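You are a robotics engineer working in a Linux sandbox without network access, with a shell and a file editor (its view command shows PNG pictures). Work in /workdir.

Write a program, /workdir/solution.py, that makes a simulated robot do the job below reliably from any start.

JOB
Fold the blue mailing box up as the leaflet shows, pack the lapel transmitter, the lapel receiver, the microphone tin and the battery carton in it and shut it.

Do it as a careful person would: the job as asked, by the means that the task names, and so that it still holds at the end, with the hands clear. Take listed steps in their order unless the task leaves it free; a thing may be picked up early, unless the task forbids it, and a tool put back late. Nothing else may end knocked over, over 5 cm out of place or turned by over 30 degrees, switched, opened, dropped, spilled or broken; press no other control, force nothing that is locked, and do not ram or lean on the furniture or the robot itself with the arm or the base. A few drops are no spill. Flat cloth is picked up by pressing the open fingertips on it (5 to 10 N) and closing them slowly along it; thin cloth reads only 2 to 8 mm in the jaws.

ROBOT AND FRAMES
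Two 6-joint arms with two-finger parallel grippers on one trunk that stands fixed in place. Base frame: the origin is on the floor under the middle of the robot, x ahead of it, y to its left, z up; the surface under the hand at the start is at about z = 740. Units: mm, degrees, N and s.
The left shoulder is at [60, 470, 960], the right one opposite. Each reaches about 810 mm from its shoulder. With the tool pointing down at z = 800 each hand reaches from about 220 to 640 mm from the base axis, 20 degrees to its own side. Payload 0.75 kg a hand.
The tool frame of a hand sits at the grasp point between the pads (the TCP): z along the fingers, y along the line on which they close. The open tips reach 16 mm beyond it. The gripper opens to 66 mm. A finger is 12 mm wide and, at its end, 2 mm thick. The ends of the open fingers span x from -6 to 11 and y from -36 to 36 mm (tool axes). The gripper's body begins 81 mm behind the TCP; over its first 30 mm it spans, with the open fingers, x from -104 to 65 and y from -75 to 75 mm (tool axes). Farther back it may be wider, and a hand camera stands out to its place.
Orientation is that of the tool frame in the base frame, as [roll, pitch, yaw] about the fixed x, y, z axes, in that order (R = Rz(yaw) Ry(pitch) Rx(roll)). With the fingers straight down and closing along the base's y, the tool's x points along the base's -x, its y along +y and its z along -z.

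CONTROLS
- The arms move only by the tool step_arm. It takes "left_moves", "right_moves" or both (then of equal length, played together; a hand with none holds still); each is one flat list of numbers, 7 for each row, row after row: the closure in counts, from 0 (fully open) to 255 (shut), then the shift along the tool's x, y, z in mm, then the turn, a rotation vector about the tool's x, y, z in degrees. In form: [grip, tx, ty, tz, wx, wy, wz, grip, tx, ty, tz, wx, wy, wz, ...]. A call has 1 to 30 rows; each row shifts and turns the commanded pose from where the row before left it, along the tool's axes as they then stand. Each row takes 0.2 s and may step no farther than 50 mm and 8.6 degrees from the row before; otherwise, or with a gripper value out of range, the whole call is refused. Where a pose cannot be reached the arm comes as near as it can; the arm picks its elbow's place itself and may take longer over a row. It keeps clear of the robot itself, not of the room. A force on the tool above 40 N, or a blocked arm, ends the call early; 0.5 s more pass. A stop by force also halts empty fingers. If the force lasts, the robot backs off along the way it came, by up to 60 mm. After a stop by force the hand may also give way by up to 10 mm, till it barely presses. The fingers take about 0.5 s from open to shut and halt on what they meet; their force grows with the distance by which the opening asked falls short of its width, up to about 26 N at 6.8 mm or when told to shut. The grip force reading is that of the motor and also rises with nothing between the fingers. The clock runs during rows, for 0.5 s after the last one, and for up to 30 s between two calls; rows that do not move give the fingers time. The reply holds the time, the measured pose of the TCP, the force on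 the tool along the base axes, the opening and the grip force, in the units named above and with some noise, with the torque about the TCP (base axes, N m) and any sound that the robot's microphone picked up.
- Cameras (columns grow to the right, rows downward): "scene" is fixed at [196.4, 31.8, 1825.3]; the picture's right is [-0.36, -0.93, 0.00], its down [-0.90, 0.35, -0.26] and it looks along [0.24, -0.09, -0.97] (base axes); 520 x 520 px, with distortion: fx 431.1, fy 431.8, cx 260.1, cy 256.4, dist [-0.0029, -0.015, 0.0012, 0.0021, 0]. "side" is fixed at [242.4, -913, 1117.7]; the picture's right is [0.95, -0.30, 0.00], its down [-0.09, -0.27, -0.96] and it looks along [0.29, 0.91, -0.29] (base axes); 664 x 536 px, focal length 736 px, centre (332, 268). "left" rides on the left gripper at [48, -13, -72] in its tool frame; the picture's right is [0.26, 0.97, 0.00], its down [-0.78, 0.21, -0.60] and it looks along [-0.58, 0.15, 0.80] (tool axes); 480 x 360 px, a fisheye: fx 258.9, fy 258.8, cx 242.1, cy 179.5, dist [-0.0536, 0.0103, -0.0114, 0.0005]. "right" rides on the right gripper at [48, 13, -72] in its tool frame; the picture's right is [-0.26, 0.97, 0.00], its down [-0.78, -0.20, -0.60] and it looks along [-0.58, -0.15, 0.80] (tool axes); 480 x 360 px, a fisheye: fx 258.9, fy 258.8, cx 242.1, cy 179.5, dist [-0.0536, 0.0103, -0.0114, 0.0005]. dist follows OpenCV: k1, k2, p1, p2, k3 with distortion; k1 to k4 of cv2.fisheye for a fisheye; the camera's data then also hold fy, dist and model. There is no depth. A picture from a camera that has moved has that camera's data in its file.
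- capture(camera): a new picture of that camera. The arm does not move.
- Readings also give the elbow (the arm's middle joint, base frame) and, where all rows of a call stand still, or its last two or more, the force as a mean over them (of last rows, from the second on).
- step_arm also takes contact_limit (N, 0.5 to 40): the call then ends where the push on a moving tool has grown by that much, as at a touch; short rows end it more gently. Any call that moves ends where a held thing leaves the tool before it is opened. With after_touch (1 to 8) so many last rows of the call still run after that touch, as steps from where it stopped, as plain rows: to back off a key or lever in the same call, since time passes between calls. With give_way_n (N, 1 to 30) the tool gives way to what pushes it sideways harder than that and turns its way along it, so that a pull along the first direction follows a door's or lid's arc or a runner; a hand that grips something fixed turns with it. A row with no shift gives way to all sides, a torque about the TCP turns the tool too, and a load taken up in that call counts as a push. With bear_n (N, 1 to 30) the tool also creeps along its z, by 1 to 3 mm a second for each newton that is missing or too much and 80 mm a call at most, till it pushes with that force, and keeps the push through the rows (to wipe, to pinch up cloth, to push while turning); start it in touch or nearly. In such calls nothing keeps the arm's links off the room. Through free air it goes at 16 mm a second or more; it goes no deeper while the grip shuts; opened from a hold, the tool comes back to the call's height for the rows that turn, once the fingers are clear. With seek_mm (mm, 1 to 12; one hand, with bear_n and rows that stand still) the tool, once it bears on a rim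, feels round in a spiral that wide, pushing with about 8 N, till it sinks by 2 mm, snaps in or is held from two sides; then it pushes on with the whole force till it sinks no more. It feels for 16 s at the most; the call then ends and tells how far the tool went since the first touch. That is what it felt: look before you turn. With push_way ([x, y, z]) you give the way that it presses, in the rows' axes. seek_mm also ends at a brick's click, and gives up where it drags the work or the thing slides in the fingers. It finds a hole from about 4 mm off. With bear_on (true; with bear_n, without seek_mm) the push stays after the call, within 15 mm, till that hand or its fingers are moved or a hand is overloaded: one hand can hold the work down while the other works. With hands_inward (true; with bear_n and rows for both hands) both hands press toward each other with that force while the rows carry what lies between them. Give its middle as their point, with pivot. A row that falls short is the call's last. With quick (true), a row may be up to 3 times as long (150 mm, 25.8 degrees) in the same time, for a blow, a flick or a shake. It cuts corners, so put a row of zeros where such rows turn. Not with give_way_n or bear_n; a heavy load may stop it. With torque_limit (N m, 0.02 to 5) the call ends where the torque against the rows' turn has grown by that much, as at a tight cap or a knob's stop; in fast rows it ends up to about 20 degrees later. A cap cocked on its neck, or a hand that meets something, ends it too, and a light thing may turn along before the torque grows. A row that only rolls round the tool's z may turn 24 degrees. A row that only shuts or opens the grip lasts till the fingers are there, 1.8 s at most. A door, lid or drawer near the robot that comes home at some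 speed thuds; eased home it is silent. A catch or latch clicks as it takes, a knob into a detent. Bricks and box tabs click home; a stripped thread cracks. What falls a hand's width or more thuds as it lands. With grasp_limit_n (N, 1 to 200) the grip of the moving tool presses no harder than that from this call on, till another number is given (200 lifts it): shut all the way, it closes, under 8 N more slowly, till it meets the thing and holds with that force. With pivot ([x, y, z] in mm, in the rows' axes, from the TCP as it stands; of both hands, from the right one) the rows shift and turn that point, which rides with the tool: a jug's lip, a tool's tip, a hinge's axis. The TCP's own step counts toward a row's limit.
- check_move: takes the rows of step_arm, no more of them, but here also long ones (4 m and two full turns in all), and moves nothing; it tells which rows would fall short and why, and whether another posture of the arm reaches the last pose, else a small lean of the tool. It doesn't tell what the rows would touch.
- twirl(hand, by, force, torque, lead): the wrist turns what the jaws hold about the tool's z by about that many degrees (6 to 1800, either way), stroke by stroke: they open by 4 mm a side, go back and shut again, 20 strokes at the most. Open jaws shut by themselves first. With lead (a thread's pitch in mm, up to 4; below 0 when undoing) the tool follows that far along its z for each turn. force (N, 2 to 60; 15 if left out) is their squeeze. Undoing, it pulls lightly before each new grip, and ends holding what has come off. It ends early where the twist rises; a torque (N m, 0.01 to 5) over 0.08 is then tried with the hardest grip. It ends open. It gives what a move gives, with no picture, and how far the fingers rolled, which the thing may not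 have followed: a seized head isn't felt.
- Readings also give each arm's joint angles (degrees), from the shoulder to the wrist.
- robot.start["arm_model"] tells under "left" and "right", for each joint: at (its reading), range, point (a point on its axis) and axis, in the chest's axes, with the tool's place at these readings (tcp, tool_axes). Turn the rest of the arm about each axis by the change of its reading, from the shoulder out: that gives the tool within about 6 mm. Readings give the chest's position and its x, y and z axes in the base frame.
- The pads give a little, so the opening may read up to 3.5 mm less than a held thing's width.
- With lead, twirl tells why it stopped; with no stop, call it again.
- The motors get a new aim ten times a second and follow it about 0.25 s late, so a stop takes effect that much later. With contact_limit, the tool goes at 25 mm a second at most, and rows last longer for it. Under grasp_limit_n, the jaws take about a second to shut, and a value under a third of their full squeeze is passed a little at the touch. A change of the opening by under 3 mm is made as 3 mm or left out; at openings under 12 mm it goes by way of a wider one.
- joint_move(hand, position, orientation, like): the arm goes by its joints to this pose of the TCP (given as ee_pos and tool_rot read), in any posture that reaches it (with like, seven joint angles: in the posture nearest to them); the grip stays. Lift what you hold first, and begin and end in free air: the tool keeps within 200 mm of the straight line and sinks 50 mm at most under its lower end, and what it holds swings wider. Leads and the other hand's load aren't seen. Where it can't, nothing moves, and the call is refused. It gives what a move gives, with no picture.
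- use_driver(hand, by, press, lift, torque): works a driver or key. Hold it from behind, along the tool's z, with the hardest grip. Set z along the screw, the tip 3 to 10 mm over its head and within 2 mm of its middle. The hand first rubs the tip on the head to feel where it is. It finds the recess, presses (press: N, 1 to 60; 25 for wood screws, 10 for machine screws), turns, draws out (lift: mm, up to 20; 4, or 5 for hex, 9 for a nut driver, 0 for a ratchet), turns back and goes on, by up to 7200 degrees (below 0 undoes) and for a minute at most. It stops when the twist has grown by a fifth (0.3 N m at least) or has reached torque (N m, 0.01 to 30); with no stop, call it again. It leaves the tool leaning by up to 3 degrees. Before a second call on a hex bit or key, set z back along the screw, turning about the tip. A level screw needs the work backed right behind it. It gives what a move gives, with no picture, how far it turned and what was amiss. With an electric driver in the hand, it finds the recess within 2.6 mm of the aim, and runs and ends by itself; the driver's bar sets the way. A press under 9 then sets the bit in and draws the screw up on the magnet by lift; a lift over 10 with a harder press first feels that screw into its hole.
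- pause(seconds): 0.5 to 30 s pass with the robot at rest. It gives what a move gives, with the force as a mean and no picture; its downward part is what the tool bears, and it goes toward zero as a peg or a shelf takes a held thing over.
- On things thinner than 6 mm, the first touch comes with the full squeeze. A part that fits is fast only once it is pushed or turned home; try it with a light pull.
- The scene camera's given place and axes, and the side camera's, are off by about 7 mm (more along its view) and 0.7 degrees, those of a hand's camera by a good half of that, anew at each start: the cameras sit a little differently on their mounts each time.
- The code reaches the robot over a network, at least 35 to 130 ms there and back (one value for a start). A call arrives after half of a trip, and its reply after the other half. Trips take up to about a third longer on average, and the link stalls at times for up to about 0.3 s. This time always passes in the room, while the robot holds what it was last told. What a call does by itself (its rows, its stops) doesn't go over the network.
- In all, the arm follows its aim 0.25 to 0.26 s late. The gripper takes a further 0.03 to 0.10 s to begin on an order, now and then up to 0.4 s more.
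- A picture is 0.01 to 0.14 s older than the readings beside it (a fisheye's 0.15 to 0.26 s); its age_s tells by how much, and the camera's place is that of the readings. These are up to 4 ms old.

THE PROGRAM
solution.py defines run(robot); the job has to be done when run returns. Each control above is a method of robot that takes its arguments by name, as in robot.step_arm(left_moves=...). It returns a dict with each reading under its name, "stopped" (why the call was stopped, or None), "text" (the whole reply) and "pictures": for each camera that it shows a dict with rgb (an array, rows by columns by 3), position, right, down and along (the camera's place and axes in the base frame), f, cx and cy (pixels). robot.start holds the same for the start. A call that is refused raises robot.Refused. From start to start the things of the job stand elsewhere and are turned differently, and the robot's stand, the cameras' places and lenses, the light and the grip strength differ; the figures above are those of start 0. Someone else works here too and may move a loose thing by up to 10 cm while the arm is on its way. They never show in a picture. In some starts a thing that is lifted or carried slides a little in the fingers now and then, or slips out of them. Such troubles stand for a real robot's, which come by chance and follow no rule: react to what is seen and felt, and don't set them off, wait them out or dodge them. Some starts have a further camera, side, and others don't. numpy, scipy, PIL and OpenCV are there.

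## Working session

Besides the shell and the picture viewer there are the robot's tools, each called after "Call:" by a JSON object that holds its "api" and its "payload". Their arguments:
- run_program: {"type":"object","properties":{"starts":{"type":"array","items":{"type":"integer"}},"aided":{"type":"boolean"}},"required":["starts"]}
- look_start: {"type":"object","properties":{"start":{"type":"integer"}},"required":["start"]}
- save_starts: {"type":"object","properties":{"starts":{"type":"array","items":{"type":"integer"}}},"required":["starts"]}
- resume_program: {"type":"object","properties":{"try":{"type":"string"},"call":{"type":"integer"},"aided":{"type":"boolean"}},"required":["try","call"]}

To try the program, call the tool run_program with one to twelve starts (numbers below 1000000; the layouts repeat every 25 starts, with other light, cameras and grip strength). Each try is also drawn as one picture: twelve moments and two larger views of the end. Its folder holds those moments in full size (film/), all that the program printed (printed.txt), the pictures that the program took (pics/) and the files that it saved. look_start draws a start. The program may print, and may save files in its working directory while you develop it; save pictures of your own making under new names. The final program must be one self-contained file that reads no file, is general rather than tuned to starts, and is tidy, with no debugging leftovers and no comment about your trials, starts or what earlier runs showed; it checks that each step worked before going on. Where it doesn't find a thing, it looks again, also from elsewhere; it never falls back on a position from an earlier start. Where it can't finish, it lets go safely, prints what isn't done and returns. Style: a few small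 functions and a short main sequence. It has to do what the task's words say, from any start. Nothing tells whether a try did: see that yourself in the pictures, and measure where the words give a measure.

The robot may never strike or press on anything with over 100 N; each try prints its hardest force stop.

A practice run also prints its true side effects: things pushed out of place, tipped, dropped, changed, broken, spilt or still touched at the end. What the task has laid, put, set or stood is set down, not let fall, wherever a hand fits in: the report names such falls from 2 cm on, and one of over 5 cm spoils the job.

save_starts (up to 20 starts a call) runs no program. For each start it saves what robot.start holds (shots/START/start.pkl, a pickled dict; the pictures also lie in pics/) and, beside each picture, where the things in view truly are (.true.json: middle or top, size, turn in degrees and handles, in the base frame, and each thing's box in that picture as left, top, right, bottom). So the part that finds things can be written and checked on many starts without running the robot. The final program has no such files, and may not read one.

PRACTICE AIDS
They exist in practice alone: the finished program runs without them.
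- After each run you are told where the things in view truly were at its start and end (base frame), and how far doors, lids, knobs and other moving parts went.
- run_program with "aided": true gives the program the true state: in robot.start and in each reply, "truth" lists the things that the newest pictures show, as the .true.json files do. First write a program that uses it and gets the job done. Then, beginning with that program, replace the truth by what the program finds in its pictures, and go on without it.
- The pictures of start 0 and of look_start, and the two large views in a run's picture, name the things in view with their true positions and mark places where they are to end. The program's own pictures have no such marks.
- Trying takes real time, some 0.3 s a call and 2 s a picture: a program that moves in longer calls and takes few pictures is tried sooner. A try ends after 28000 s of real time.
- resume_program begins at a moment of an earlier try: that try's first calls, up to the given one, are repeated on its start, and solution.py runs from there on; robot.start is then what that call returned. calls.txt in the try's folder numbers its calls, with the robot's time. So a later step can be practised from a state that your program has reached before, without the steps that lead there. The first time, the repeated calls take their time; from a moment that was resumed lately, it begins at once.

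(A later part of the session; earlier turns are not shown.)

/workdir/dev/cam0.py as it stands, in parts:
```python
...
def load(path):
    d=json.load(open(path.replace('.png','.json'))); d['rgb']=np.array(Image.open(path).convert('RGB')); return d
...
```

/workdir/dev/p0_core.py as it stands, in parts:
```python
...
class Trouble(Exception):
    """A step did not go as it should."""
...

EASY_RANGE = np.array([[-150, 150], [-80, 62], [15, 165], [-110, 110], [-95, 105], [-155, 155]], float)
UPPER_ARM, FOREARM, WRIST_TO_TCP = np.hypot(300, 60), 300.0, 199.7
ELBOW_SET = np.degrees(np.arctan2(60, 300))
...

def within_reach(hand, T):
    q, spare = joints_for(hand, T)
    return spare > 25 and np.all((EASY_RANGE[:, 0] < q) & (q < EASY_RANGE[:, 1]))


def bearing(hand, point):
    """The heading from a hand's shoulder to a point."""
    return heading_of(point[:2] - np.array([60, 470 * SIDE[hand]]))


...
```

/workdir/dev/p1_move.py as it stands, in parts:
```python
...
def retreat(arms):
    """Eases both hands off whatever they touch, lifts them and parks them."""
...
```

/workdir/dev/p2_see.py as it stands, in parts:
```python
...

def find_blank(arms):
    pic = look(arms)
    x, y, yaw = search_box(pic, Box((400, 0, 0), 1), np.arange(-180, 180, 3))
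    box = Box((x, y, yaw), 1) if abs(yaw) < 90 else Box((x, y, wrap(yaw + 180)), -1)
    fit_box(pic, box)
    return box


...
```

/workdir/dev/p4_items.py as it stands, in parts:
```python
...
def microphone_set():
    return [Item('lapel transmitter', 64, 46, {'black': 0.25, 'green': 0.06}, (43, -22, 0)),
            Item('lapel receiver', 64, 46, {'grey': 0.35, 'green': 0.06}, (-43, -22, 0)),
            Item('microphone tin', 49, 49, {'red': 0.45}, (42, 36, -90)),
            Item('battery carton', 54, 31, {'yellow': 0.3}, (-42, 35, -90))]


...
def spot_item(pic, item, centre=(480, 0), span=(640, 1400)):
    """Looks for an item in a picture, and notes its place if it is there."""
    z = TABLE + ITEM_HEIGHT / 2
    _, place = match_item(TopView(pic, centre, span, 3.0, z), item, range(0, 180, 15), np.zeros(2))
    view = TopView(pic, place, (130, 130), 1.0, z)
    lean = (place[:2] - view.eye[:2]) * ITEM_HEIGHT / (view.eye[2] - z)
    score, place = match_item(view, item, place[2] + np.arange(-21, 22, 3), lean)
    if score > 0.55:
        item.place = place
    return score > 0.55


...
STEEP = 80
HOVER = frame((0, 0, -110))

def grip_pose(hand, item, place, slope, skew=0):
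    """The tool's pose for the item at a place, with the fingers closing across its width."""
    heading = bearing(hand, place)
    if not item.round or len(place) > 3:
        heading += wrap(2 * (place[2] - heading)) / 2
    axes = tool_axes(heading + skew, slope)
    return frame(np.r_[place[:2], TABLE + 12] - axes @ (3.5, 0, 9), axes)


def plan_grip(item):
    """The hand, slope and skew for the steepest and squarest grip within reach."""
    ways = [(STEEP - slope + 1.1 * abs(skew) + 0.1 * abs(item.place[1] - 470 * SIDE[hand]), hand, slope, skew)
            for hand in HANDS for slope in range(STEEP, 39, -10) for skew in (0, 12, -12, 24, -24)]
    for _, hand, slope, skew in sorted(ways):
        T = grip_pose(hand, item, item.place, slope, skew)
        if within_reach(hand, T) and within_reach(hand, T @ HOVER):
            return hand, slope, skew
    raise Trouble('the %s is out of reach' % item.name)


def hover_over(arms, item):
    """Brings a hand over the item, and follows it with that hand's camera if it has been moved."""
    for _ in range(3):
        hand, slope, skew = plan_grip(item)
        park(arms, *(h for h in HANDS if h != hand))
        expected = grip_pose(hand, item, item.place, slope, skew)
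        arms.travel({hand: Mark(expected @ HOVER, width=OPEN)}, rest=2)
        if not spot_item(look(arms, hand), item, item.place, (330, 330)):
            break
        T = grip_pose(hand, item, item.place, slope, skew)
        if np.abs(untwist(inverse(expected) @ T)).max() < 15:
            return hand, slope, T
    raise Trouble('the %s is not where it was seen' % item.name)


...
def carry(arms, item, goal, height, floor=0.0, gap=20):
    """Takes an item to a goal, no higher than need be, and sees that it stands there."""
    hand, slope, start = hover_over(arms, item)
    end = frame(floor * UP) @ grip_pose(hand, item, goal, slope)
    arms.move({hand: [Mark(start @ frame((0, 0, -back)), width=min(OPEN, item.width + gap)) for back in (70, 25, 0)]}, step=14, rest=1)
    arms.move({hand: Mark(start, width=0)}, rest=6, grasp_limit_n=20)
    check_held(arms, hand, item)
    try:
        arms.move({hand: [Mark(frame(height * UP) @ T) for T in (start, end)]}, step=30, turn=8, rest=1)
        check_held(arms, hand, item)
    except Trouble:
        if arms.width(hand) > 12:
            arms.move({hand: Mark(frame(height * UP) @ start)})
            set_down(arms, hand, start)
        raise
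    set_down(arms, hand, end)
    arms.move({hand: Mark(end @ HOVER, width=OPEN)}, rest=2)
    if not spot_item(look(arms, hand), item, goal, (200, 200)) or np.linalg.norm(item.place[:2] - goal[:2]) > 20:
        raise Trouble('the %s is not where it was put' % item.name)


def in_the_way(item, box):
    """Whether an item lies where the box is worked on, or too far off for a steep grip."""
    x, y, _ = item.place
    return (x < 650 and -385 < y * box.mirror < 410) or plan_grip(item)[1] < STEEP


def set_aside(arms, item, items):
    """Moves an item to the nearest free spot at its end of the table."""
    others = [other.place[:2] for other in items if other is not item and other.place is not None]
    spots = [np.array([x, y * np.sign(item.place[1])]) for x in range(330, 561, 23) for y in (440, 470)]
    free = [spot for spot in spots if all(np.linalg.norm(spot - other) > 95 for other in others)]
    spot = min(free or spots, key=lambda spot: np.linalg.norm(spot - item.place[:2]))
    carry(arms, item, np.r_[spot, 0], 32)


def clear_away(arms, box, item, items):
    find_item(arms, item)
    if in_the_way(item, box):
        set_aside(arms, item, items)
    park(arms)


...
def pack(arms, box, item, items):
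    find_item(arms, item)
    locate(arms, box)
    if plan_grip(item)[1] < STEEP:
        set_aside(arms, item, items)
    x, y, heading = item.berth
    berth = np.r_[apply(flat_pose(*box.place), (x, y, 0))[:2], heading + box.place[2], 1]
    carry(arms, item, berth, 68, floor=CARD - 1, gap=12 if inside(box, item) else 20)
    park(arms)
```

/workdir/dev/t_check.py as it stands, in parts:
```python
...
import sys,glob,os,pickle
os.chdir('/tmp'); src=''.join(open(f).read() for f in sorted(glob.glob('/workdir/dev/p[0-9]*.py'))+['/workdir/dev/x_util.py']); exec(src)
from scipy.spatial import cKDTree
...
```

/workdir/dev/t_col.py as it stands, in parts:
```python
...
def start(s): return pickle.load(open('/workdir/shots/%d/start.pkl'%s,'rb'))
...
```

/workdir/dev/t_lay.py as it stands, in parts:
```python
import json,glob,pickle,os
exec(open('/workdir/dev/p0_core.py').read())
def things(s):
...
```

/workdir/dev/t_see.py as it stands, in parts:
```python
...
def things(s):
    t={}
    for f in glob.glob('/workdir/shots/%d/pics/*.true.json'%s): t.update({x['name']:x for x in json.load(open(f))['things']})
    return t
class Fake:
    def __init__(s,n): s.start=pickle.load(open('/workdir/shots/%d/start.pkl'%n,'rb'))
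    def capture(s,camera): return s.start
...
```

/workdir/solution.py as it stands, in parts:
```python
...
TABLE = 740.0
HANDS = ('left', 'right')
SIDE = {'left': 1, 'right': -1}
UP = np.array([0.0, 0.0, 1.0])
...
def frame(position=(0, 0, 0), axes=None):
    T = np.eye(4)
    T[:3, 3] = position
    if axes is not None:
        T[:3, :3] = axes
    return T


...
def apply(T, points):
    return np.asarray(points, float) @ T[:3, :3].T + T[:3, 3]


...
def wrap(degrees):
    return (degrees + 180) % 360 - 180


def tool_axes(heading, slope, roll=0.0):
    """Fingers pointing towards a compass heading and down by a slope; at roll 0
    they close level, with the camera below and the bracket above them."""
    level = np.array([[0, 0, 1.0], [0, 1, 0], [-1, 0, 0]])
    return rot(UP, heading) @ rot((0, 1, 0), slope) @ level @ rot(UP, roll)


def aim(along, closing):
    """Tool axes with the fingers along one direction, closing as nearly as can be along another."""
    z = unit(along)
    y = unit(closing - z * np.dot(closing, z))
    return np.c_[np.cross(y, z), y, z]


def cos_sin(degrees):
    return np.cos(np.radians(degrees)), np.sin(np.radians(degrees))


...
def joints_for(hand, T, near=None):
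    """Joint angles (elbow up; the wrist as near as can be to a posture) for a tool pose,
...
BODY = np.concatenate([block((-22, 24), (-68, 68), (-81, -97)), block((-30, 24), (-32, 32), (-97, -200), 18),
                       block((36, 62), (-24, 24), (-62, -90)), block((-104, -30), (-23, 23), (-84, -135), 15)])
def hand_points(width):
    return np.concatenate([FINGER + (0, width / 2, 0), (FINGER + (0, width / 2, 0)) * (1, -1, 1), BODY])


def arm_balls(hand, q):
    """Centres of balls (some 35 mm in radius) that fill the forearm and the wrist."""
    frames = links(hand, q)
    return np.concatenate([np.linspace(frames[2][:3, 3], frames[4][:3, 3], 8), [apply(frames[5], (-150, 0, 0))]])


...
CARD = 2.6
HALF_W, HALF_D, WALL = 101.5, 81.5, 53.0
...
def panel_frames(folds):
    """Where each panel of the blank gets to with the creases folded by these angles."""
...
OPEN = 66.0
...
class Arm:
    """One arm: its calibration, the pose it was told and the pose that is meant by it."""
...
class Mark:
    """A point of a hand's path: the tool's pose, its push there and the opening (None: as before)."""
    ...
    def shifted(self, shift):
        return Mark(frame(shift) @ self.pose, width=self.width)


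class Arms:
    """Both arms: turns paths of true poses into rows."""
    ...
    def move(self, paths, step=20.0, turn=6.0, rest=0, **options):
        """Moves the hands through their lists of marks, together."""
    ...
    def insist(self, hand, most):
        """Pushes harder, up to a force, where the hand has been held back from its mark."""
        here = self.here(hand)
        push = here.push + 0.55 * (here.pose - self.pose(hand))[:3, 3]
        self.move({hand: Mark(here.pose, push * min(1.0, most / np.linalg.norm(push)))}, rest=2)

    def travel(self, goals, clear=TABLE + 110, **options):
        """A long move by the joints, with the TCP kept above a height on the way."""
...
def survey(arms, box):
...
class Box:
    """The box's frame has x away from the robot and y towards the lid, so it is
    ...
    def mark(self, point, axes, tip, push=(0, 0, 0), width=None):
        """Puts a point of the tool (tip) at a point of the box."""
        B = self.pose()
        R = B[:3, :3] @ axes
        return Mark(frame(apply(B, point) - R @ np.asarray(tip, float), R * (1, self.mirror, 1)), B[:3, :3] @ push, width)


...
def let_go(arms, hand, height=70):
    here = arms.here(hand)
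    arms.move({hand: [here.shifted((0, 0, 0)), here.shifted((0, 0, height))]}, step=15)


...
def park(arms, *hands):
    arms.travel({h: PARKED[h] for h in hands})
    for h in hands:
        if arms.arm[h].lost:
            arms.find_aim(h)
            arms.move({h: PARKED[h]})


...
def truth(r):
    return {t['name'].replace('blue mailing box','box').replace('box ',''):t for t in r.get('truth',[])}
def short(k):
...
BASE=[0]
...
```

```bash
cd /workdir; python3 - <<'E'
p='dev/p4_items.py'; s=open(p).read()
s=s.replace('''    heading = bearing(hand, place)
    if not item.round or len(place) > 3:
        heading += wrap(2 * (place[2] - heading)) / 2
    axes = tool_axes(heading + skew, slope)
''','''    outward = bearing(hand, place)
    axes = tool_axes(outward + wrap(2 * (place[2] - outward)) / 2 + skew, slope)
''')
s=s.replace('''def grip_pose(hand, item, place, slope, skew=0):
    """The tool's pose for the item at a place''','''def grip_pose(hand, place, slope, skew=0):
    """The tool's pose for an item at a place''')
s=s.replace("grip_pose(hand, item, item.place","grip_pose(hand, item.place").replace("grip_pose(hand, item, goal","grip_pose(hand, goal")
s=s.replace("heading + box.place[2], 1]","heading + box.place[2]]")
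s=s.replace('''    if score > 0.55:
        item.place = place
''','''    if item.round:
        place[2] = bearing('left' if place[1] > 0 else 'right', place)
    if score > 0.55:
        item.place = place
''')
open(p,'w').write(s)
E
cat > dev/p5_fold.py <<'E'


# ---------------------------------------------------------------- folding

SIGN = {1: '+', -1: '-'}


def fingertip(axes, y=0.0):
    """The lowest corner of a fingertip, in the tool's frame."""
    return np.array([3.5 - 4.5 * np.clip(axes[2, 0] / 0.15, -1, 1), y, 15.0])


def drag(arms, box, goal):
    """Slides the box to a place with the shut fingers of both hands pressed on it."""
    spots = {box.lid_hand: (0, 210, CARD), box.front_hand: (0, -25 if 'front' in box.folds else -90, CARD)}
    axes = {}
    for h, spot in spots.items():
        ends = [apply(box.pose(place), spot) for place in (box.place, goal)]
        far = max(np.hypot(x - 60, y - 470 * SIDE[h]) for x, y, _ in ends)
        axes[h] = tool_axes(bearing(h, sum(ends) / 2) - 10 * SIDE[h], np.interp(far, (520, 700), (75, 42)))

    def marks(share, height=0.0, force=0.0):
        place = box.place + (goal - box.place) * (min(1, 2 * share), share, share)
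        return {h: Mark(frame(apply(box.pose(place), spots[h]) + height * UP - axes[h] @ fingertip(axes[h]), axes[h]), -force * UP, 0)
                for h in spots}
    arms.travel(marks(0, 35))
    steps = [marks(0, 4)] + [marks(share, force=10) for share in np.linspace(0, 1, 9)]
    arms.move({h: [m[h] for m in steps] for h in spots}, step=10, rest=1)
    arms.move({h: [marks(1)[h], marks(1, 60)[h]] for h in spots}, step=15)
    box.place = goal
    park(arms)


def bring(arms, box, x, y):
    """Gets the box square to the robot at a place; y counts towards its lid."""
    goal = np.array([x, y * box.mirror, 0.0])
    park(arms)
    for tolerance in (1, 1, 1.5, 2):
        locate(arms, box)
        if np.all(np.abs(box.place - goal) < tolerance * np.array([7, 14, 3])):
            return
        drag(arms, box, goal)
    raise Trouble('the box does not slide to its place')


def confirm(arms, box, folds, pic=None):
    """Notes these folds as made, if the table is bare where their panels lay."""
    before = box.folds
    box.folds = {**before, **folds}
    pic = pic or locate(arms, box)
    for panel, angle in folds.items():
        if angle > 45 and still_covered(pic, box, panel) > 0.25:
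            box.folds = before
            raise Trouble('the %s has not stayed folded' % panel.strip('+-'))


class Crease:
    """A crease of the flat blank, seen from the place where a finger works on it."""

    def __init__(self, point, outward, reach):
        self.point, self.out, self.reach = np.r_[point, CARD / 2], np.r_[outward, 0.0], reach

    def ways(self, angle):
        """The directions along the panel and of its folding, at this angle."""
        c, s = cos_sin(angle)
        return c * self.out + s * UP, c * UP - s * self.out

    def at(self, angle, radius, behind=0.0):
        along, onward = self.ways(angle)
        return self.point + radius * along - behind * onward

    def push(self, angle, onward, inward=0.0):
        return np.dot((-inward, onward), self.ways(angle))


def still_there(arms, box):
    """Finds the box anew under the hand that holds it."""
    before = box.place
    locate(arms, box)
    if np.any(np.abs(box.place - before) > (20, 20, 10)):
        raise Trouble('the box has moved')


def hold_down(arms, box, hand, spot, heading, slope, force=18):
    axes = tool_axes(heading, slope)
    tip = fingertip(axes)
    arms.travel({hand: box.mark((*spot, 40), axes, tip, width=0)})
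    arms.move({hand: [box.mark((*spot, 6), axes, tip), box.mark((*spot, CARD), axes, tip, (0, 0, -force))]}, step=12)
    still_there(arms, box)


def release(arms, hand, holder):
    park(arms, hand)
    let_go(arms, holder)
    park(arms, holder)


def prying_axes(crease, lean, flip, undercut=15):
    """An open hand over a panel's edge, with the outer finger's pad tilted up towards it.
    The hand leans along the crease by an angle. Gives the axes and that finger's tip."""
    (c, s), (cl, sl) = cos_sin(undercut), cos_sin(lean)
    along = cl * (-s * crease.out - c * UP) + sl * np.cross(UP, crease.out)
    axes = aim(along, flip * (c * crease.out - s * UP))
    return axes, fingertip(axes, flip * OPEN / 2)


def pry(arms, box, hand, holder, crease, lean, flip, angle=28):
    """Presses a fingertip against a flat panel's edge and lifts it by friction till the crease gives.
    If the edge slips off, the finger springs inwards, and it begins again."""
    axes, tip = prying_axes(crease, lean, flip)
    out, edge = crease.out, crease.at(0, crease.reach, CARD / 2)
    held, outward = arms.here(holder), box.pose()[:3, :3] @ out
    arms.travel({hand: box.mark(edge + 9 * out + 25 * UP, axes, tip, width=OPEN)})
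    for force in (14, 16, 18, 20):
        arms.move({hand: [box.mark(edge + 9 * out + 3 * UP, axes, tip), box.mark(edge + 7 * out, axes, tip, -5 * UP)]}, step=8)
        arms.move({hand: box.mark(edge, axes, tip, -force * out - 5 * UP), holder: Mark(held.pose, held.push + 0.6 * force * outward)},
                  step=3, rest=1)
        arms.move({hand: [box.mark(edge, axes, tip, -force * out - down * UP) for down in (4, 3, 2, 1, 0, 0, -1)] +
                   [box.mark(crease.at(a, crease.reach, 1), axes, tip, crease.push(a, 2 + a / 20, force))
                    for a in (1, 1, 2, 4, 6, 8, *np.linspace(11, angle, 6))]}, step=8)
        caught = (arms.here(hand).pose - arms.pose(hand))[:3, 3] @ outward < 7
        arms.move({hand: box.mark(edge + 9 * out + 8 * UP, axes, tip), holder: held}, step=5)
        still_there(arms, box)
        if caught:
            return


def fold_over(arms, box, hand, holder, crease, lean, flip, angle, seconds=6.0):
    """Gets a finger under a panel that stands off the table, overbends it, and eases it back."""
    axes, tip = prying_axes(crease, lean, flip)
    r, held = crease.reach - 12, arms.here(holder)

    def at(a, radius, behind=2.0, push=(0, 0, 0)):
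        width = np.interp(a, (75, 140), (OPEN, 30))
        return box.mark(crease.at(a, radius, behind), axes, tip * (1, width / OPEN, 1), push, width)
    way = [at(0, crease.reach + 4, 0), at(0, crease.reach - 3, 0, -2 * crease.out)]
    way += [at(a, r + 7 * (a < 50), 2 + 12 * max(0, 1 - a / 75), crease.push(a, 3.5 + a / 75, 2 * (a < 60)))
            for a in np.linspace(28, angle, 10)]
    arms.move({hand: way, holder: [Mark(held.pose, held.push - 0.7 * m.push * (1, 1, 0)) for m in way]}, step=6)
    for _ in range(4 if seconds else 0):
        arms.wait(seconds / 4)
        arms.insist(hand, 14)
    arms.move({hand: [at(a, r) for a in np.linspace(angle - 10, 0.43 * angle, 5)], holder: held}, step=8)
    let_go(arms, hand, 60)


def raise_side(arms, box, s):
    hand, holder = box.front_hand, box.lid_hand
    x, y, lean, heading = (390, -35, 35, -65) if s > 0 else (428, 25, -10, -85)
    crease = Crease((s * HALF_W, y), (s, 0), 53)
    bring(arms, box, x, -80)
    hold_down(arms, box, holder, (-35 * s, y), heading, 52)
    pry(arms, box, hand, holder, crease, lean, 1)
    fold_over(arms, box, hand, holder, crease, lean, 1, 149)
    release(arms, hand, holder)
    confirm(arms, box, {'side' + SIGN[s]: 90, 'front ear' + SIGN[s]: -25, 'back ear' + SIGN[s]: -25})


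def turn_ear(arms, box, hand, s, e):
    """Sweeps an ear round with the shut fingers and overbends it. The tips push it low down and rise
    at first, so that the side stays upright and the ear's corner stays off the flat wall under it."""
    def at(a, push=0.0, lift=0.0):
        c, n = cos_sin(a)
        axes = tool_axes(-e * (90 - s * np.interp(a, (-45, 10, 30, 150), (8, -16, -16, 33))), 50)
        along, onward = np.array([-s * n, e * c, 0]), np.array([-s * c, -e * n, 0])
        hinge = (s * 103, e * 78.5, np.interp(a, (5, 40, 75), (7, 13, 5)) + lift)
        return box.mark(hinge + 48 * along - 3 * onward, axes, fingertip(axes), push * (onward - UP * (a > 60)), 0)
    arms.travel({hand: at(-62, lift=20)})
    arms.move({hand: [at(-62)] + [at(a, 1.5) for a in (-45, -30, -15, 5, 15, 25, 40)]}, step=6, rest=1)
    arms.move({hand: [at(a, 1.5) for a in np.linspace(55, 140, 7)]}, step=8)
    arms.wait(3)
    arms.move({hand: [at(a, lift=2) for a in np.linspace(125, 65, 6)] + [at(60, lift=75)]}, step=12)


def turn_ears(arms, box, e):
    hand, holder = (box.lid_hand, box.front_hand)[::e]
    ears = {('back' if e > 0 else 'front') + ' ear' + SIGN[s]: s for s in (1, -1)}
    bring(arms, box, *((415, -25) if e > 0 else (428, -80)))
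    hold_down(arms, box, holder, (0, -50 * e), 75 * e, 55, force=14)
    for ear, s in ears.items():
        if box.folds[ear] < 45:
            turn_ear(arms, box, hand, s, e)
    arms.travel({hand: box.mark((0, 95 * e, 110), tool_axes(-90 * e, 70), (0, 0, 0), width=OPEN)}, rest=2)
    pic = look(arms, hand)
    release(arms, hand, holder)
    for ear in ears:
        confirm(arms, box, {ear: 90}, pic)


def raise_front(arms, box):
    """Raises the front wall, and rolls the inner wall over the ears with the upper fingertip."""
    hand, holder = box.front_hand, box.lid_hand
    crease = Crease((0, -HALF_D), (0, -1), 111.1)
    pry(arms, box, hand, holder, crease, 0, -1, angle=36)
    fold_over(arms, box, hand, holder, crease, 0, -1, 80, seconds=0)
    box.folds['front'] = 40
    still_there(arms, box)

    def at(point, slope, width, push=(0, 0, 0)):
        c, s = cos_sin(slope)
        return box.mark(point, aim((0, c, -s), np.array([0, s, c])), (3.5, width / 2, 15), push, width)

    def rolled(b):
        (c, s), (ch, sh) = cos_sin(b), cos_sin(min(b - 13, 95))
        normal, r = np.array([0, -c, s]), np.interp(b, (0, 90), (38, 47))
        point = np.array([0, -HALF_D + 6.8 * sh + r * s, 54.5 + 6.8 * ch + r * c]) + 1.3 * normal
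        slope = np.interp(b, (0, 90, 165), (60, 68, 90))
        width = np.interp(b, (45, 90), (50, 59)) if b < 90 else (point[1] + HALF_D + 1.3) / cos_sin(slope)[1]
        return at(point, slope, width, -5 * normal + (0, np.interp(b, (90, 180), (0, 5)), 0))
    arms.move({hand: [at(crease.at(70, 190), 60, 20), at(crease.at(25, 150), 55, 0), at(crease.at(25, 105), 55, 0)]})
    arms.move({hand: [at(crease.at(a, 97, 3), 55 + a / 18, np.interp(a, (45, 80), (0, 50)), crease.push(a, 2.5))
                      for a in np.linspace(35, 88, 7)]}, step=8)
    arms.move({hand: [rolled(b) for b in (*range(0, 160, 15), 160)]}, step=5, rest=1)


def pinch_walls(arms, box):
    """Pinches the inner wall to the front wall, low down and a little harder each time.
    That walks the tabs over the base till they drop into their slots."""
    hand, holder = box.front_hand, box.lid_hand
    held = arms.here(holder)

    def pinch(width, y, z, push=(0, 0, 0), rest=1):
        with suppress(Slipped):
            arms.move({hand: box.mark((0, y, z), aim(-UP, np.array([0, 1, 0])), (3.5, 0, 15), push, width), holder: held}, step=4, rest=rest)
    pinch(36, -67, 11, rest=0)
    pinch(36, -67, 4, -2 * UP)
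    pinch(20, -73, 5)
    for width in (14, 11, 9, 7.5, 6.5, 5.5, 4.5, 3, 0):
        pinch(width, -77, 5, rest=2)
        pinch(arms.width(hand) + 4, -77, 5)
    pinch(30, -78, 6)
    let_go(arms, hand, 80)


def seat_tabs(arms, box):
    """Presses on the rim till the tabs are home."""
    def at(z, force=0):
        return box.mark((0, -75.5, z), tool_axes(-90, 90), (3.5, 0, 15), -force * UP, 50)
    arms.move({box.front_hand: at(85)}, turn=8)
    arms.move({box.front_hand: [at(61), at(56, 4), at(56, 14), at(56, 23)]}, step=5, rest=3)
    arms.move({box.front_hand: [at(56), at(90)]}, step=12)


def roll_front(arms, box):
    bring(arms, box, 410, -80)
    hold_down(arms, box, box.lid_hand, (0, 45), -75, 52)
    raise_front(arms, box)
    pinch_walls(arms, box)
    seat_tabs(arms, box)
    release(arms, box.front_hand, box.lid_hand)
    confirm(arms, box, {'front': 90, 'rim': 90, 'inner': 90})


def raise_wing(arms, box, s):
    hand, holder = box.lid_hand, box.front_hand
    y, lean, heading = (238, -35, 65) if s > 0 else (207, 10, 85)
    crease = Crease((s * 96, y), (s, 0), 45)
    bring(arms, box, 408 - 12 * s, -115)
    hold_down(arms, box, holder, (-35 * s, y), heading, 52)
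    pry(arms, box, hand, holder, crease, lean, -1)
    fold_over(arms, box, hand, holder, crease, lean, -1, 148)
    release(arms, hand, holder)
    confirm(arms, box, {'wing' + SIGN[s]: 88})


def raise_flap(arms, box):
    """Folds the flap short of square, so that it will spring against the front wall and hold the lid."""
    hand, holder = box.lid_hand, box.front_hand
    crease = Crease((-18, 287.5), (0, 1), 44.5)
    bring(arms, box, 418, -115)
    hold_down(arms, box, holder, (30, 202), 80, 50)
    pry(arms, box, hand, holder, crease, -18, 1)
    fold_over(arms, box, hand, holder, crease, -18, 1, 128, seconds=0)
    release(arms, hand, holder)
    confirm(arms, box, {'flap': 63})
E
cat > dev/p6_shut.py <<'E'


# ---------------------------------------------------------------- shutting

TIPS = (3.5, 0, 15)


def press_rim(arms, box):
    axes = tool_axes(90, 48)
    tip, hand = fingertip(axes), box.front_hand
    arms.travel({hand: box.mark((0, -77, 80), axes, tip, width=40)})
    arms.move({hand: [box.mark((0, -77, 59), axes, tip), box.mark((0, -77, 56), axes, tip, -4 * UP)]}, step=6, rest=1)
    arms.move({hand: box.mark((0, -77, 56), axes, tip, (0, 2, -18))}, rest=2)


def raise_lid(arms, box):
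    """Swings the lid off the table by a wing, so that a finger can get behind it."""
    def on_wing(back, width, off=0.0):
        T, axes = panel_frames({'back': back})['lid'], tool_axes(-90, 59)
        return box.mark(apply(T, (-96, 195, 20) - off * axes[:, 2]), T[:3, :3] @ axes, TIPS, width=width)
    hand = box.lid_hand
    arms.travel({hand: on_wing(0, 34, 50)})
    arms.move({hand: [on_wing(0, 34), on_wing(0, 0)]}, step=10, rest=3)
    arms.move({hand: [on_wing(a, 0) for a in range(5, 56, 5)]}, step=10, rest=5)
    arms.move({hand: [on_wing(a, 0) for a in (46, 37, 28)] + [on_wing(28, 34)] * 2 + [on_wing(28, 34, 50)]}, step=12)
    box.folds['back'] = 22


def behind_lid(box, angle, radius, force=0.0):
    """The shut fingertips on the lid's outer face, with the lid swung off the table by an angle."""
    back, (c, s) = min(angle, np.interp(angle, (90, 120), (86, 90))), cos_sin(angle)
    axes = tool_axes(np.interp(angle, (90, 150), (-85, -68)), np.interp(angle, (20, 150), (42, 56)))
    point = apply(panel_frames({'back': back, 'lid': angle - back})['lid'], (0, 134.5 + radius, 0))
    return box.mark(point, axes, TIPS, force * np.array([0, -s, c]), 0)


def on_flap(box, angle, flap, radius, off=0.0, force=0.0):
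    """The shut fingertips on the flap's outer face, with the back wall upright."""
    T = panel_frames({'back': 90, 'lid': angle - 90, 'flap': flap})['flap']
    return box.mark(apply(T, (0, 287.5 + radius, -off - 2)), tool_axes(90, 42), TIPS, force * T[:3, 2], 0)


def swing_lid(arms, box):
    """Pushes the lid up and over till its wings are in the box."""
    hand = box.lid_hand
    arms.travel({hand: behind_lid(box, 4, 200)}, clear=TABLE + 170)
    arms.move({hand: [behind_lid(box, 5, 125)] +
               [behind_lid(box, a, np.interp(a, (15, 60), (120, 105)), 1) for a in range(15, 91, 15)]}, step=12, rest=2)
    arms.move({hand: [behind_lid(box, a, 103, 1.5) for a in (100, 110, 120, 135, 146)]}, step=10, rest=1)
    box.folds.update(back=88, lid=58)


def tuck_flap(arms, box):
    """One hand bends the flap in behind the front wall while the other presses the lid down near its hinge."""
    hand, other = box.lid_hand, box.front_hand
    here, front = arms.here(other), box.pose()[:3, :3] @ (0, -1, 0.33)
    arms.move({other: [here.shifted((0, 0, 0)), here.shifted(45 * front)]}, step=12)
    still_there(arms, box)
    arms.move({other: on_flap(box, 156, 50, 38, 25)}, step=12)
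    arms.move({hand: [behind_lid(box, 146, 50, 2), behind_lid(box, 156, 50, 2)]}, step=6, rest=1)
    for flap, radius in ((62, 38), (75, 36), (90, 34), (106, 32)):
        arms.move({other: on_flap(box, 156, flap, radius, 0, 1 + (flap - 60) / 20)}, step=5, rest=1)
    for angle, flap in ((161, 105), (166, 103)):
        arms.move({hand: behind_lid(box, angle, 50, 2.5), other: on_flap(box, angle, flap, 30, 0, 3)}, step=5, rest=1)
    arms.move({other: arms.here(other).shifted(35 * front)}, step=6)
    arms.move({hand: [behind_lid(box, a, 50, force) for a, force in ((172, 3), (176, 4), (179, 5))]}, step=5, rest=2)


def shut(arms, box):
    bring(arms, box, 402, -25)
    press_rim(arms, box)
    raise_lid(arms, box)
    still_there(arms, box)
    swing_lid(arms, box)
    tuck_flap(arms, box)
    arms.wait(10)
    let_go(arms, box.lid_hand)
    park(arms)
    confirm(arms, box, {'back': 90, 'lid': 90, 'flap': 90})
E
cat > dev/p7_main.py <<'E'


# ---------------------------------------------------------------- the job

def attempt(arms, step, *arguments):
    """Runs a step, and after any trouble gets the hands clear and tries it again."""
    for tries_left in (2, 1, 0):
        try:
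            return step(arms, *arguments)
        except (Trouble, arms.robot.Refused) as trouble:
            retreat(arms)
            if not tries_left:
                raise Trouble(trouble)


def survey_work_place(arms, box):
    bring(arms, box, 390, -80)
    survey(arms, box)


def plan(box, items):
    """The steps of the job: what each is for, the function that does it, and its arguments."""
    return ([('survey the blank', survey, box)] +
            [('make room for folding', clear_away, box, item, items) for item in items] +
            [('survey the work place', survey_work_place, box)] +
            [('raise the sides', raise_side, box, s) for s in (1, -1)] +
            [('turn the ears in', turn_ears, box, e) for e in (-1, 1)] +
            [('roll the front wall in', roll_front, box)] +
            [("fold the lid's wings", raise_wing, box, s) for s in (1, -1)] +
            [("fold the lid's flap", raise_flap, box), ('set the box ready for packing', bring, box, 402, -25)] +
            [('pack the ' + item.name, pack, box, item, items) for item in items] +
            [('shut the lid', shut, box)])


def run(robot):
    arms, steps = Arms(robot), [('the whole job',)]
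    try:
        steps = plan(attempt(arms, find_blank), microphone_set())
        while steps:
            attempt(arms, *steps[0][1:])
            steps.pop(0)
    except Trouble as trouble:
        print('Stopped: %s. Not done: %s.' % (trouble, ', '.join(dict.fromkeys(step[0] for step in steps))))
E
sed -i 's/^def find_blank(arms):/def find_blank(arms):\n    park(arms)/' dev/p2_see.py
cat > dev/x_util.py <<'E'


# ================================================================ DEV ONLY
import pickle, os, time, functools
np.set_printoptions(precision=1,suppress=True,linewidth=200)
SHORT={'left':'L','right':'R','front':'F','back':'B','wall':'w','lid wing':'wing','inner':'in','lid flap':'flap',' ':''}
LOG=open('log.txt','a'); TRUTH={}; BASE=[0]; STATE={}; VERBOSE=[1]
def truth(r): return {t['name'].replace('blue mailing box','box').replace('box ',''):t for t in r.get('truth',[])}
def short(k):
    for a,b in SHORT.items(): k=k.replace(a,b)
    return k
def angles(t=None):
    t=TRUTH if t is None else t; b=t.get('box',{})
    return '%s %s%s '%(b.get('centre',[0])[:2],b.get('yaw'),' tilt %s'%b['tilt'] if b.get('tilt') else '')+' '.join('%s=%d'%(short(k),round(v['now'])) for k,v in sorted(t.items()) if 'now' in v and abs(v['now'])>1.5)
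def log(*a): print(*[round(float(v),2) if isinstance(v,(float,np.floating)) else v for v in a],file=LOG,flush=True)
def ncall(A): return BASE[0]+A.robot._n-1
class Spy:
    def __init__(s,r): s.__dict__['r']=r
    def __getattr__(s,k): return getattr(s.r,k)
    def capture(s,**kw):
        r=s.r.capture(**kw); t=truth(r)
        if kw['camera']=='scene': TRUTH.clear()
        TRUTH.update(t); return r
    def step_arm(s,**kw):
        r=s.r.step_arm(**kw)
        odd={k:v for k,v in r.items() if k not in STD and not k.startswith(('left_','right_')) and 'joints allow' not in k}
        if odd or r['stopped']: log('!! call',BASE[0]+s.r._n-1,str(odd)[:110],str(r['stopped'])[:80])
        return r
STD=('stops so far','stopped','text','clock','chest position','chest axes','truth','pictures')
def true_place():
    t=TRUTH; b=t['box']; ys=[]
    for k,v in t.items():
        if k in('front wall','back wall') and 'axis' in v:
            a=np.degrees(np.arctan2(v['axis'][1],v['axis'][0])); ys.append(b['yaw']+(a-b['yaw']+90)%180-90)
    return np.r_[b['centre'][:2],wrap(2*np.mean(ys+[b['yaw']]))/2]
def hook(name,after=None,before=None):
    f=globals()[name]
    @functools.wraps(f)
    def g(*a,**k):
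        if before: before(*a,**k)
        r=f(*a,**k)
        if after: after(r,*a,**k)
        return r
    globals()[name]=g
def snap(A,tag):
    A.robot.capture(camera='scene'); log('#',ncall(A),tag,angles())
def _fit(r,pic,box):
    if VERBOSE[0]: log('  fit',pic['name'],box.place,'err',box.place-true_place() if 'box' in TRUTH else '',' '.join('%s=%d'%(k,v) for k,v in r.items() if 'ear' not in k) if VERBOSE[0]>1 else '','|',angles() if VERBOSE[0]>1 else '')
hook('fit_box',_fit)
hook('calibrate',lambda r,A,box,s:log('  calib',A.arm['left'].errors,A.arm['right'].errors,A.scene_errors,'place err',box.place-true_place() if 'box' in TRUTH else ''))
hook('still_covered',lambda r,pic,box,p:log('  covered',p,r) if r>0.05 else 0)
def _spot(r,pic,it,*a):
    t=TRUTH.get(it.name); log('  spot',pic['name'],it.name.split()[1],'%.2f'%STATE['score'],it.place if r else 'NOT FOUND','err' if t and r else '',np.r_[it.place[:2]-t['centre'][:2],0 if it.round else wrap(2*(it.place[2]-t['yaw']-90))/2] if t and r else '')
hook('spot_item',_spot); hook('match_item',lambda r,*a:STATE.update(score=r[0]))
hook('check_held',before=lambda A,h,it:log('  held',A.width(h),A.last[h+'_grip_force']) if VERBOSE[0] else 0)
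hook('drag',before=lambda A,box,goal:log('  drag',box.place,'->',goal))
def save(A,name,*rest):
    d={k:v for k,v in A.__dict__.items() if k not in('robot','last','surveys')}
    d['arm']={h:a.__dict__ for h,a in A.arm.items()}
    pickle.dump((d,STATE['box'].__dict__,[i.place for i in STATE['items']],ncall(A)),open('%s.pkl'%name,'wb'))
def restore(robot,path):
    A=Arms.__new__(Arms); d,b,pl,BASE[0]=pickle.load(open('/workdir/runs/'+path+'.pkl','rb')); A.__dict__.update(d); A.robot,A.last,A.surveys=Spy(robot),robot.start,[]
    for h in HANDS: a=Arm.__new__(Arm); a.__dict__.update(d['arm'][h]); A.arm[h]=a
    if 'left_ee_pos' not in A.last: A.last=robot.pause(seconds=0.5)
    box=Box.__new__(Box); box.__dict__.update(b); items=microphone_set()
    for i,p in zip(items,pl): i.place=p
    STATE.update(box=box,items=items); return A,box,items
hook('plan',before=lambda box,items:STATE.update(box=box,items=items))
_attempt=attempt
def attempt(arms,step,*a):
    if not isinstance(arms.robot,Spy): arms.robot=Spy(arms.robot)
    def logged(arms,*a):
        n=ncall(arms); t0=time.time()
        if 'box' in STATE: save(arms,'c%d'%n)
        log('>',n,step.__name__,*[getattr(x,'name',x) for x in a if not isinstance(x,(Box,list))])
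        try: r=step(arms,*a)
        except Exception as e: log('TROUBLE',ncall(arms),repr(e)[:150],angles()); raise
        log('< ok %ds'%(time.time()-t0),angles()); return r
    return _attempt(arms,logged,*a)
def resume(robot,path,first,last=99):
    A,box,items=restore(robot,path)
    for st in plan(box,items)[first:last]: attempt(A,*st[1:])
    return A,box,items
E
cat > dev/t_dry.py <<'E'
# dry run: reach and clearances of all paths for the saved layouts
import sys,glob,os,pickle,json
os.chdir('/tmp'); exec(''.join(open(f).read() for f in sorted(glob.glob('/workdir/dev/p[0-9]*.py'))))
from scipy.spatial import cKDTree
REC=[];STEPS=[]
def things(s):
    t={}
    for f in glob.glob('/workdir/shots/%d/pics/*.true.json'%s): t.update({x['name']:x for x in json.load(open(f))['things']})
    return t
class Fake(Arms):
    def __init__(s,n):
        st=pickle.load(open('/workdir/shots/%d/start.pkl'%n,'rb')); s.last=st; s.arm={h:Arm(h,st) for h in HANDS}; s.clicks=0
        for h in HANDS:
            def spy(T,push,a=s.arm[h],f=s.arm[h].order_for):
                o=f(T,push); REC.append((a.hand,T,a.posture,a.width,o)); return o
            s.arm[h].order_for=spy
    def send(s,orders,**o):
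        for h in orders: s.arm[h].told=orders[h][-1][0]
        per={h:[r for r in REC if r[0]==h] for h in HANDS}; REC.clear()
        for i in range(max(len(p) for p in per.values())):
            STEPS.append({h:(per[h][min(i,len(per[h])-1)][1:] if per[h] else (s.arm[h].meant,s.arm[h].posture,s.arm[h].width,s.arm[h].told)) for h in HANDS})
    def find_aim(s,h): s.arm[h].lost=False
    def wait(s,t): pass
    def width(s,h): return s.arm[h].width or 31
    def pose(s,h): return s.arm[h].meant
def locate(*a,**k): return True
def look(*a): return True
def still_covered(*a): return 0
def calibrate(*a): pass
def spot_item(pic,it,goal=None,*a):
    if goal is not None: it.place=np.array(goal,float)
    return True
def report(tag,always=False):
    if not STEPS: return
    hh=1e9; bad=False; out=''
    for S in STEPS[::2]:
        if np.linalg.norm(S['left'][0][:3,3]-S['right'][0][:3,3])>420: continue
        P={h:apply(S[h][0],hand_points(S[h][2]))[::2] for h in HANDS}; Bl={h:arm_balls(h,S[h][1]) for h in HANDS}
        L,R=cKDTree(P['left']),cKDTree(P['right']); hh=min(hh,L.query(P['right'])[0].min(),L.query(Bl['right'])[0].min()-35,R.query(Bl['left'])[0].min()-35)
    for h in HANDS:
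        Q=np.array([S[h][1] for S in STEPS]); sp=min(joints_for(h,S[h][3])[1] for S in STEPS)
        p=np.concatenate([apply(S[h][0],BODY) for S in STEPS]); mid=np.abs(p[:,1])<300
        plate=np.hypot(np.maximum(p[:,0]-178,0),np.maximum(p[:,2]-833,0)).min(); leaf=((610-p[mid,0])*0.8+(p[mid,2]-740)*0.6).min() if mid.any() else 999
        jump=np.abs(np.diff(Q,axis=0)).max() if len(Q)>1 else 0
        b=sp<12 or Q[:,1].max()>66 or np.abs(Q[:,3]).max()>160 or Q[:,4].max()>112 or Q[:,4].min()<-100 or np.abs(Q[:,5]).max()>165 or jump>25 or plate<15 or leaf<15 or p[:,2].min()<760 or Q[:,2].max()>168
        if b or always: out+='\n   %-5s spare %3d q2max %3d q3max %3d q4 %4d..%4d q5 %4d..%4d q6 %4d..%4d jump %3d | body z %3d plate %3d leaflet %3d'%(h,sp,Q[:,1].max(),Q[:,2].max(),Q[:,3].min(),Q[:,3].max(),Q[:,4].min(),Q[:,4].max(),Q[:,5].min(),Q[:,5].max(),jump,p[:,2].min()-740,plate,leaf)
    if out or hh<12: print(tag,'hands %d'%min(hh,999),out)
    STEPS.clear()
first,last=map(int,sys.argv[1].split(':'))
for s in map(int,sys.argv[2:]):
    t=things(s); b=t['blue mailing box']; A=Fake(s); A.surveys=[]; park(A); report('%d park'%s)
    m=1 if abs(b['yaw'])<90 else -1; box=Box((*b['centre'][:2],wrap(2*b['yaw'])/2),m); items=microphone_set()
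    for it in items:
        x=t[it.name] if it.name in t else dict(centre=[400,450*(1 if it.width<40 or it.round else -1)],yaw=90); it.place=np.r_[x['centre'][:2],x['yaw']+90]
        if it.round: it.place[2]=bearing('left',it.place)
    for st in plan(box,items)[first:last]:
        try: st[1](A,*st[2:])
        except Trouble as e: print(s,'TROUBLE',e)
        report('%d %s %s'%(s,st[1].__name__,[getattr(x,'name',x) for x in st[2:] if not isinstance(x,(Box,list))]))
E
cat > dev/mk.sh <<'E'
#!/bin/bash
cd /workdir; cat dev/p[0-9]*.py dev/x_util.py "$@" > solution.py; python3 -m py_compile solution.py
E
nproc; time python3 dev/t_dry.py 0:99 10 11
```

```text
2
10 raise_wing [-1] hands 16 
   right spare  21 q2max  67 q3max 138 q4    0..  32 q5   28..  70 q6  -55..   3 jump   5 | body z  30 plate 137 leaflet 115
11 clear_away ['microphone tin'] hands 999 
   left  spare 202 q2max  30 q3max 154 q4   -1..   1 q5    6..  70 q6   -4..   5 jump   6 | body z  71 plate   0 leaflet 303
11 raise_wing [-1] hands 17 
   left  spare  21 q2max  67 q3max 138 q4    0..  32 q5   28..  70 q6  -55..   3 jump   5 | body z  30 plate 137 leaflet 115
11 pack ['lapel transmitter'] hands 999 
   right spare  11 q2max  65 q3max 138 q4   -8..   0 q5   21..  80 q6    3..  55 jump  16 | body z  71 plate 166 leaflet 134
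real	0m13.141s
user	0m12.617s
sys	0m0.147s
```

```bash
cd /workdir; time python3 dev/t_dry.py 0:6 $(seq 0 24) 2>&1 | paste - - | cut -c1-200 | sed 's/  */ /g'
```

```text
0 TROUBLE the lapel transmitter is out of reach	0 clear_away ['battery carton'] hands 999 
 left spare 58 q2max 60 q3max 140 q4 -171.. 0 q5 16.. 70 q6 3.. 175 jump 16 | body z 12 plate 154 leaflet -5	3 clear_away ['lapel transmitter'] hands 999 
 right spare 28 q2max 61 q3max 138 q4 -21.. 0 q5 23.. 77 q6 3.. 83 jump 14 | body z 58 plate 179 leaflet -4	4 clear_away ['battery carton'] hands 999 
 left spare 28 q2max 60 q3max 138 q4 -9.. 0 q5 39.. 78 q6 3.. 68 jump 12 | body z 71 plate 179 leaflet 5	6 clear_away ['lapel transmitter'] hands 999 
 right spare 333 q2max 13 q3max 148 q4 -26.. 0 q5 11.. 70 q6 3.. 65 jump 8 | body z 71 plate 0 leaflet 290	7 clear_away ['microphone tin'] hands 999 
 left spare 53 q2max 57 q3max 138 q4 -16.. 0 q5 7.. 70 q6 0.. 20 jump 9 | body z 44 plate 170 leaflet -13	9 clear_away ['microphone tin'] hands 999 
 left spare 52 q2max 55 q3max 138 q4 -3.. 0 q5 23.. 70 q6 0.. 6 jump 8 | body z 58 plate 179 leaflet -11	11 clear_away ['microphone tin'] hands 999 
 left spare 202 q2max 30 q3max 154 q4 -1.. 1 q5 6.. 70 q6 -4.. 5 jump 6 | body z 71 plate 0 leaflet 303	20 clear_away ['microphone tin'] hands 999 
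 left spare 40 q2max 57 q3max 138 q4 0.. 0 q5 39.. 70 q6 0.. 4 jump 8 | body z 71 plate 179 leaflet -12	21 clear_away ['microphone tin'] hands 999 
 left spare 54 q2max 55 q3max 138 q4 -3.. 0 q5 23.. 70 q6 0.. 6 jump 7 | body z 58 plate 179 leaflet -5	24 clear_away ['microphone tin'] hands 999 
 left spare 38 q2max 58 q3max 138 q4 -3.. 0 q5 23.. 70 q6 0.. 6 jump 9 | body z 58 plate 179 leaflet -10	
real	0m26.484s
user	0m26.155s
sys	0m0.149s
```

```bash
cd /workdir; cat > /tmp/b.py <<'E'
import sys; sys.argv=['','0:0']; exec(open('/workdir/dev/t_dry.py').read())
for s,n,h in ((0,'lapel transmitter','right'),(0,'battery carton','left'),(3,'lapel transmitter','right')):
    x=things(s)[n]; pl=np.r_[x['centre'][:2],x['yaw']+90]; print(s,n,pl,bearing(h,pl))
    for sl in (70,60,50,40):
      for sk in (-24,-12,0,12,24):
        T=grip_pose(h,pl,sl,sk); q,sp=joints_for(h,T); q2,sp2=joints_for(h,T@HOVER); P=apply(T,BODY)
        if sp>10: print('  ',sl,sk,q.round(),round(sp),'hover',q2[3:5].round(),round(sp2),'over',round(P[:,0].max()-pl[0]),'z',round(P[:,2].min()-740))
E
python3 /tmp/b.py
```

```text
0 lapel transmitter [ 674. -376.  106.] 8.704084586266921
   70 24 [ 14.  66.  39. -20.  67.  71.] 17 hover [-19.  75.] 25 over 62 z 59
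   60 24 [ 17.  63.  48. -32.  61.  81.] 30 hover [-31.  68.] 45 over 48 z 44
   50 12 [ 21.  71.  35. -42.  73.  96.] 13 hover [-41.  82.] 18 over 42 z 29
   50 24 [ 20.  63.  53. -45.  58.  93.] 40 hover [-44.  65.] 60 over 32 z 29
   40 12 [ 23.  74.  36. -52.  74. 102.] 13 hover [-50.  83.] 19 over 35 z 13
   40 24 [ 23.  64.  56. -59.  59. 105.] 46 hover [-56.  66.] 69 over 18 z 13
0 battery carton [714. 270.   5.] -17.004176876155448
   60 -24 [17. 66. 43.  2. 42. -3.] 23 hover [ 2. 39.] 74 over 52 z 44
   60 -12 [19. 66. 42. -9. 43. 16.] 21 hover [-10.  40.] 71 over 49 z 44
   60 0 [ 21.  69.  36. -17.  49.  34.] 14 hover [-19.  46.] 59 over 48 z 44
   50 -24 [17. 60. 59.  4. 21. -6.] 52 hover [ 6. 17.] 123 over 29 z 29
   50 -12 [ 19.  60.  58. -20.  24.  28.] 49 hover [-27.  21.] 118 over 25 z 29
   50 0 [ 22.  63.  53. -34.  32.  51.] 40 hover [-40.  31.] 102 over 24 z 29
   50 12 [ 24.  67.  44. -38.  43.  64.] 25 hover [-43.  43.] 76 over 28 z 29
   40 -24 [ 16.  58.  69.  31.   4. -33.] 75 hover [-33.  -4.] 164 over 5 z 13
   40 -12 [ 20.  58.  68. -65.  11.  73.] 72 hover [-99.  12.] 158 over 1 z 13
   40 0 [ 23.  61.  63. -66.  23.  83.] 60 hover [-79.  25.] 137 over 0 z 13
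   40 12 [ 26.  65.  54. -61.  37.  86.] 41 hover [-67.  39.] 104 over 5 z 13
   40 24 [ 28.  73.  38. -55.  52.  86.] 16 hover [-58.  55.] 62 over 9 z 13
3 lapel transmitter [ 642. -336.  -68.] 12.965853852810076
   70 0 [ 20.  67.  37. -21.  76.  93.] 15 hover [-20.  90.] 9 over 60 z 59
   70 12 [ 19.  62.  47. -21.  67.  83.] 30 hover [-20.  78.] 31 over 58 z 59
   70 24 [ 19.  58.  55. -21.  59.  72.] 43 hover [-20.  68.] 51 over 66 z 59
   60 0 [ 23.  68.  37. -31.  77.  99.] 16 hover [-30.  90.] 9 over 54 z 44
   60 12 [ 23.  61.  51. -33.  65.  92.] 37 hover [-31.  75.] 41 over 45 z 44
   60 24 [ 22.  57.  61. -34.  54.  84.] 57 hover [-32.  62.] 73 over 49 z 44
   50 0 [ 26.  71.  35. -41.  80. 103.] 13 hover [-39.  94.] 5 over 49 z 29
   50 12 [ 26.  62.  53. -44.  65. 101.] 41 hover [-42.  75.] 47 over 35 z 29
   50 24 [ 25.  57.  66. -49.  53.  98.] 67 hover [-46.  61.] 89 over 32 z 29
   40 12 [ 28.  65.  54. -55.  68. 110.] 41 hover [-52.  77.] 48 over 27 z 13
   40 24 [ 27.  58.  68. -63.  55. 111.] 73 hover [-58.  63.] 98 over 14 z 13
```

```bash
cd /workdir; python3 - <<'E'
p='dev/p0_core.py'; s=open(p).read()
a=s.index('def within_reach('); b=s.index('def bearing(')
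s=s[:a]+s[b:]
s=s.replace("EASY_RANGE = np.array([[-150, 150], [-80, 62], [15, 165], [-110, 110], [-95, 105], [-155, 155]], float)\n","")
open(p,'w').write(s)
p='dev/p4_items.py'; s=open(p).read()
a=s.index('def plan_grip('); b=s.index('def hover_over(')
s=s[:a]+'''def awkwardness(hand, T):
    """How near a grip comes to the end of the arm's reach, to the robot's stand and to the things at the back."""
    (q, spare), (over, spare_over) = joints_for(hand, T), joints_for(hand, T @ HOVER)
    body = apply(T, BODY)
    if min(spare, spare_over) < 20 or q[1] > 66 or over[4] > 108 or abs(q[3] - over[3]) > 25 or abs(q[5]) > 155:
        return np.inf
    if np.any((body[:, 0] < 195) & (body[:, 2] < 850)):
        return np.inf
    return 3 * max(0, q[1] - 58) + max(0, body[:, 0].max() - max(620, T[0, 3] + 40))


def plan_grip(item):
    """The hand, slope and skew for the steepest and squarest grip that comes easily."""
    cost, *way = min((abs(STEEP - slope) + abs(skew) + awkwardness(hand, grip_pose(hand, item.place, slope, skew))
                      - 0.05 * SIDE[hand] * item.place[1], hand, slope, skew)
                     for hand in HANDS for slope in range(50, 91, 10) for skew in (0, 12, -12, 24, -24))
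    if cost == np.inf:
        raise Trouble('the %s is out of reach' % item.name)
    return way


'''+s[b:]
s=s.replace('''        arms.move({hand: [Mark(frame(height * UP) @ T) for T in (start, end)]}, step=30, turn=8, rest=1)
''','''        arms.travel({hand: Mark(frame(height * UP) @ end)}, clear=start[2, 3] + height, rest=1)
''')
s=s.replace('''            arms.move({hand: Mark(frame(height * UP) @ start)})
''','''            arms.travel({hand: Mark(frame(height * UP) @ start)}, clear=start[2, 3] + height)
''')
s=s.replace("plan_grip(item)[1] < STEEP","plan_grip(item)[1] != STEEP")
s=s.replace("or too far off for a steep grip","or where the grip for packing it doesn't come easily")
s=s.replace("for x in range(330, 561, 23) for y in (440, 470)]","for x in range(330, 531, 20) for y in (440, 470)]")
s=s.replace("carry(arms, item, np.r_[spot, 0], 32)","carry(arms, item, np.r_[spot, bearing(plan_grip(item)[0], spot)], 32)")
open(p,'w').write(s)
for p in ('dev/p6_shut.py','dev/p7_main.py'):
    s=open(p).read().replace("402, -25","398, -14"); open(p,'w').write(s)
E
sed -i 's/or plate<15 or leaf<15/or plate<12 or leaf<-25/' dev/t_dry.py
python3 dev/t_dry.py 0:6 $(seq 0 24) 2>&1 | cut -c1-200 | sed 's/  */ /g';  python3 dev/t_dry.py 0:99 0 13 2>&1 | cut -c1-200 | sed 's/  */ /g'
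```

```text
5 clear_away ['lapel receiver'] hands 999 
 right spare 116 q2max 47 q3max 169 q4 -59.. 67 q5 -38.. 70 q6 -54.. 97 jump 87 | body z 28 plate 35 leaflet 44
6 TROUBLE the lapel transmitter is out of reach
11 TROUBLE the microphone tin is out of reach
0 raise_wing [-1] hands 16 
 right spare 21 q2max 67 q3max 138 q4 0.. 32 q5 28.. 70 q6 -55.. 3 jump 5 | body z 30 plate 137 leaflet 115
13 raise_wing [-1] hands 16 
 left spare 21 q2max 67 q3max 138 q4 0.. 32 q5 28.. 70 q6 -55.. 3 jump 5 | body z 30 plate 137 leaflet 115
```

```bash
cd /workdir; python3 - <<'E'
p='dev/p4_items.py'; s=open(p).read()
s=s.replace("range(50, 91, 10)","range(50, 111, 10)")
a=s.index('def set_aside('); b=s.index('def clear_away(')
s=s[:a]+'''def set_aside(arms, item, items):
    """Moves an item to a free spot at its end of the table: the flatter the grip, the farther out."""
    hand, slope, _ = plan_grip(item)
    others = [other.place[:2] for other in items if other is not item and other.place is not None]

    def cost(spot):
        crowding = sum(max(0, 100 - np.linalg.norm(spot - other)) for other in others)
        return 20 * crowding + np.linalg.norm(spot - item.place[:2]) + 3 * abs(spot[0] - np.interp(slope, (60, 80), (530, 390)))
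    spot = min((np.array([x, y * SIDE[hand]]) for x in range(330, 531, 10) for y in (440, 470)), key=cost)
    carry(arms, item, np.r_[spot, bearing(hand, spot)], 32)


'''+s[b:]
open(p,'w').write(s)
E
python3 dev/t_dry.py 0:6 $(seq 0 24) 2>&1 | cut -c1-200 | sed 's/  */ /g'; cat > dev/e1.py <<'E'
VERBOSE[0]=2
E
dev/mk.sh dev/e1.py
```

```text
(no output)
```

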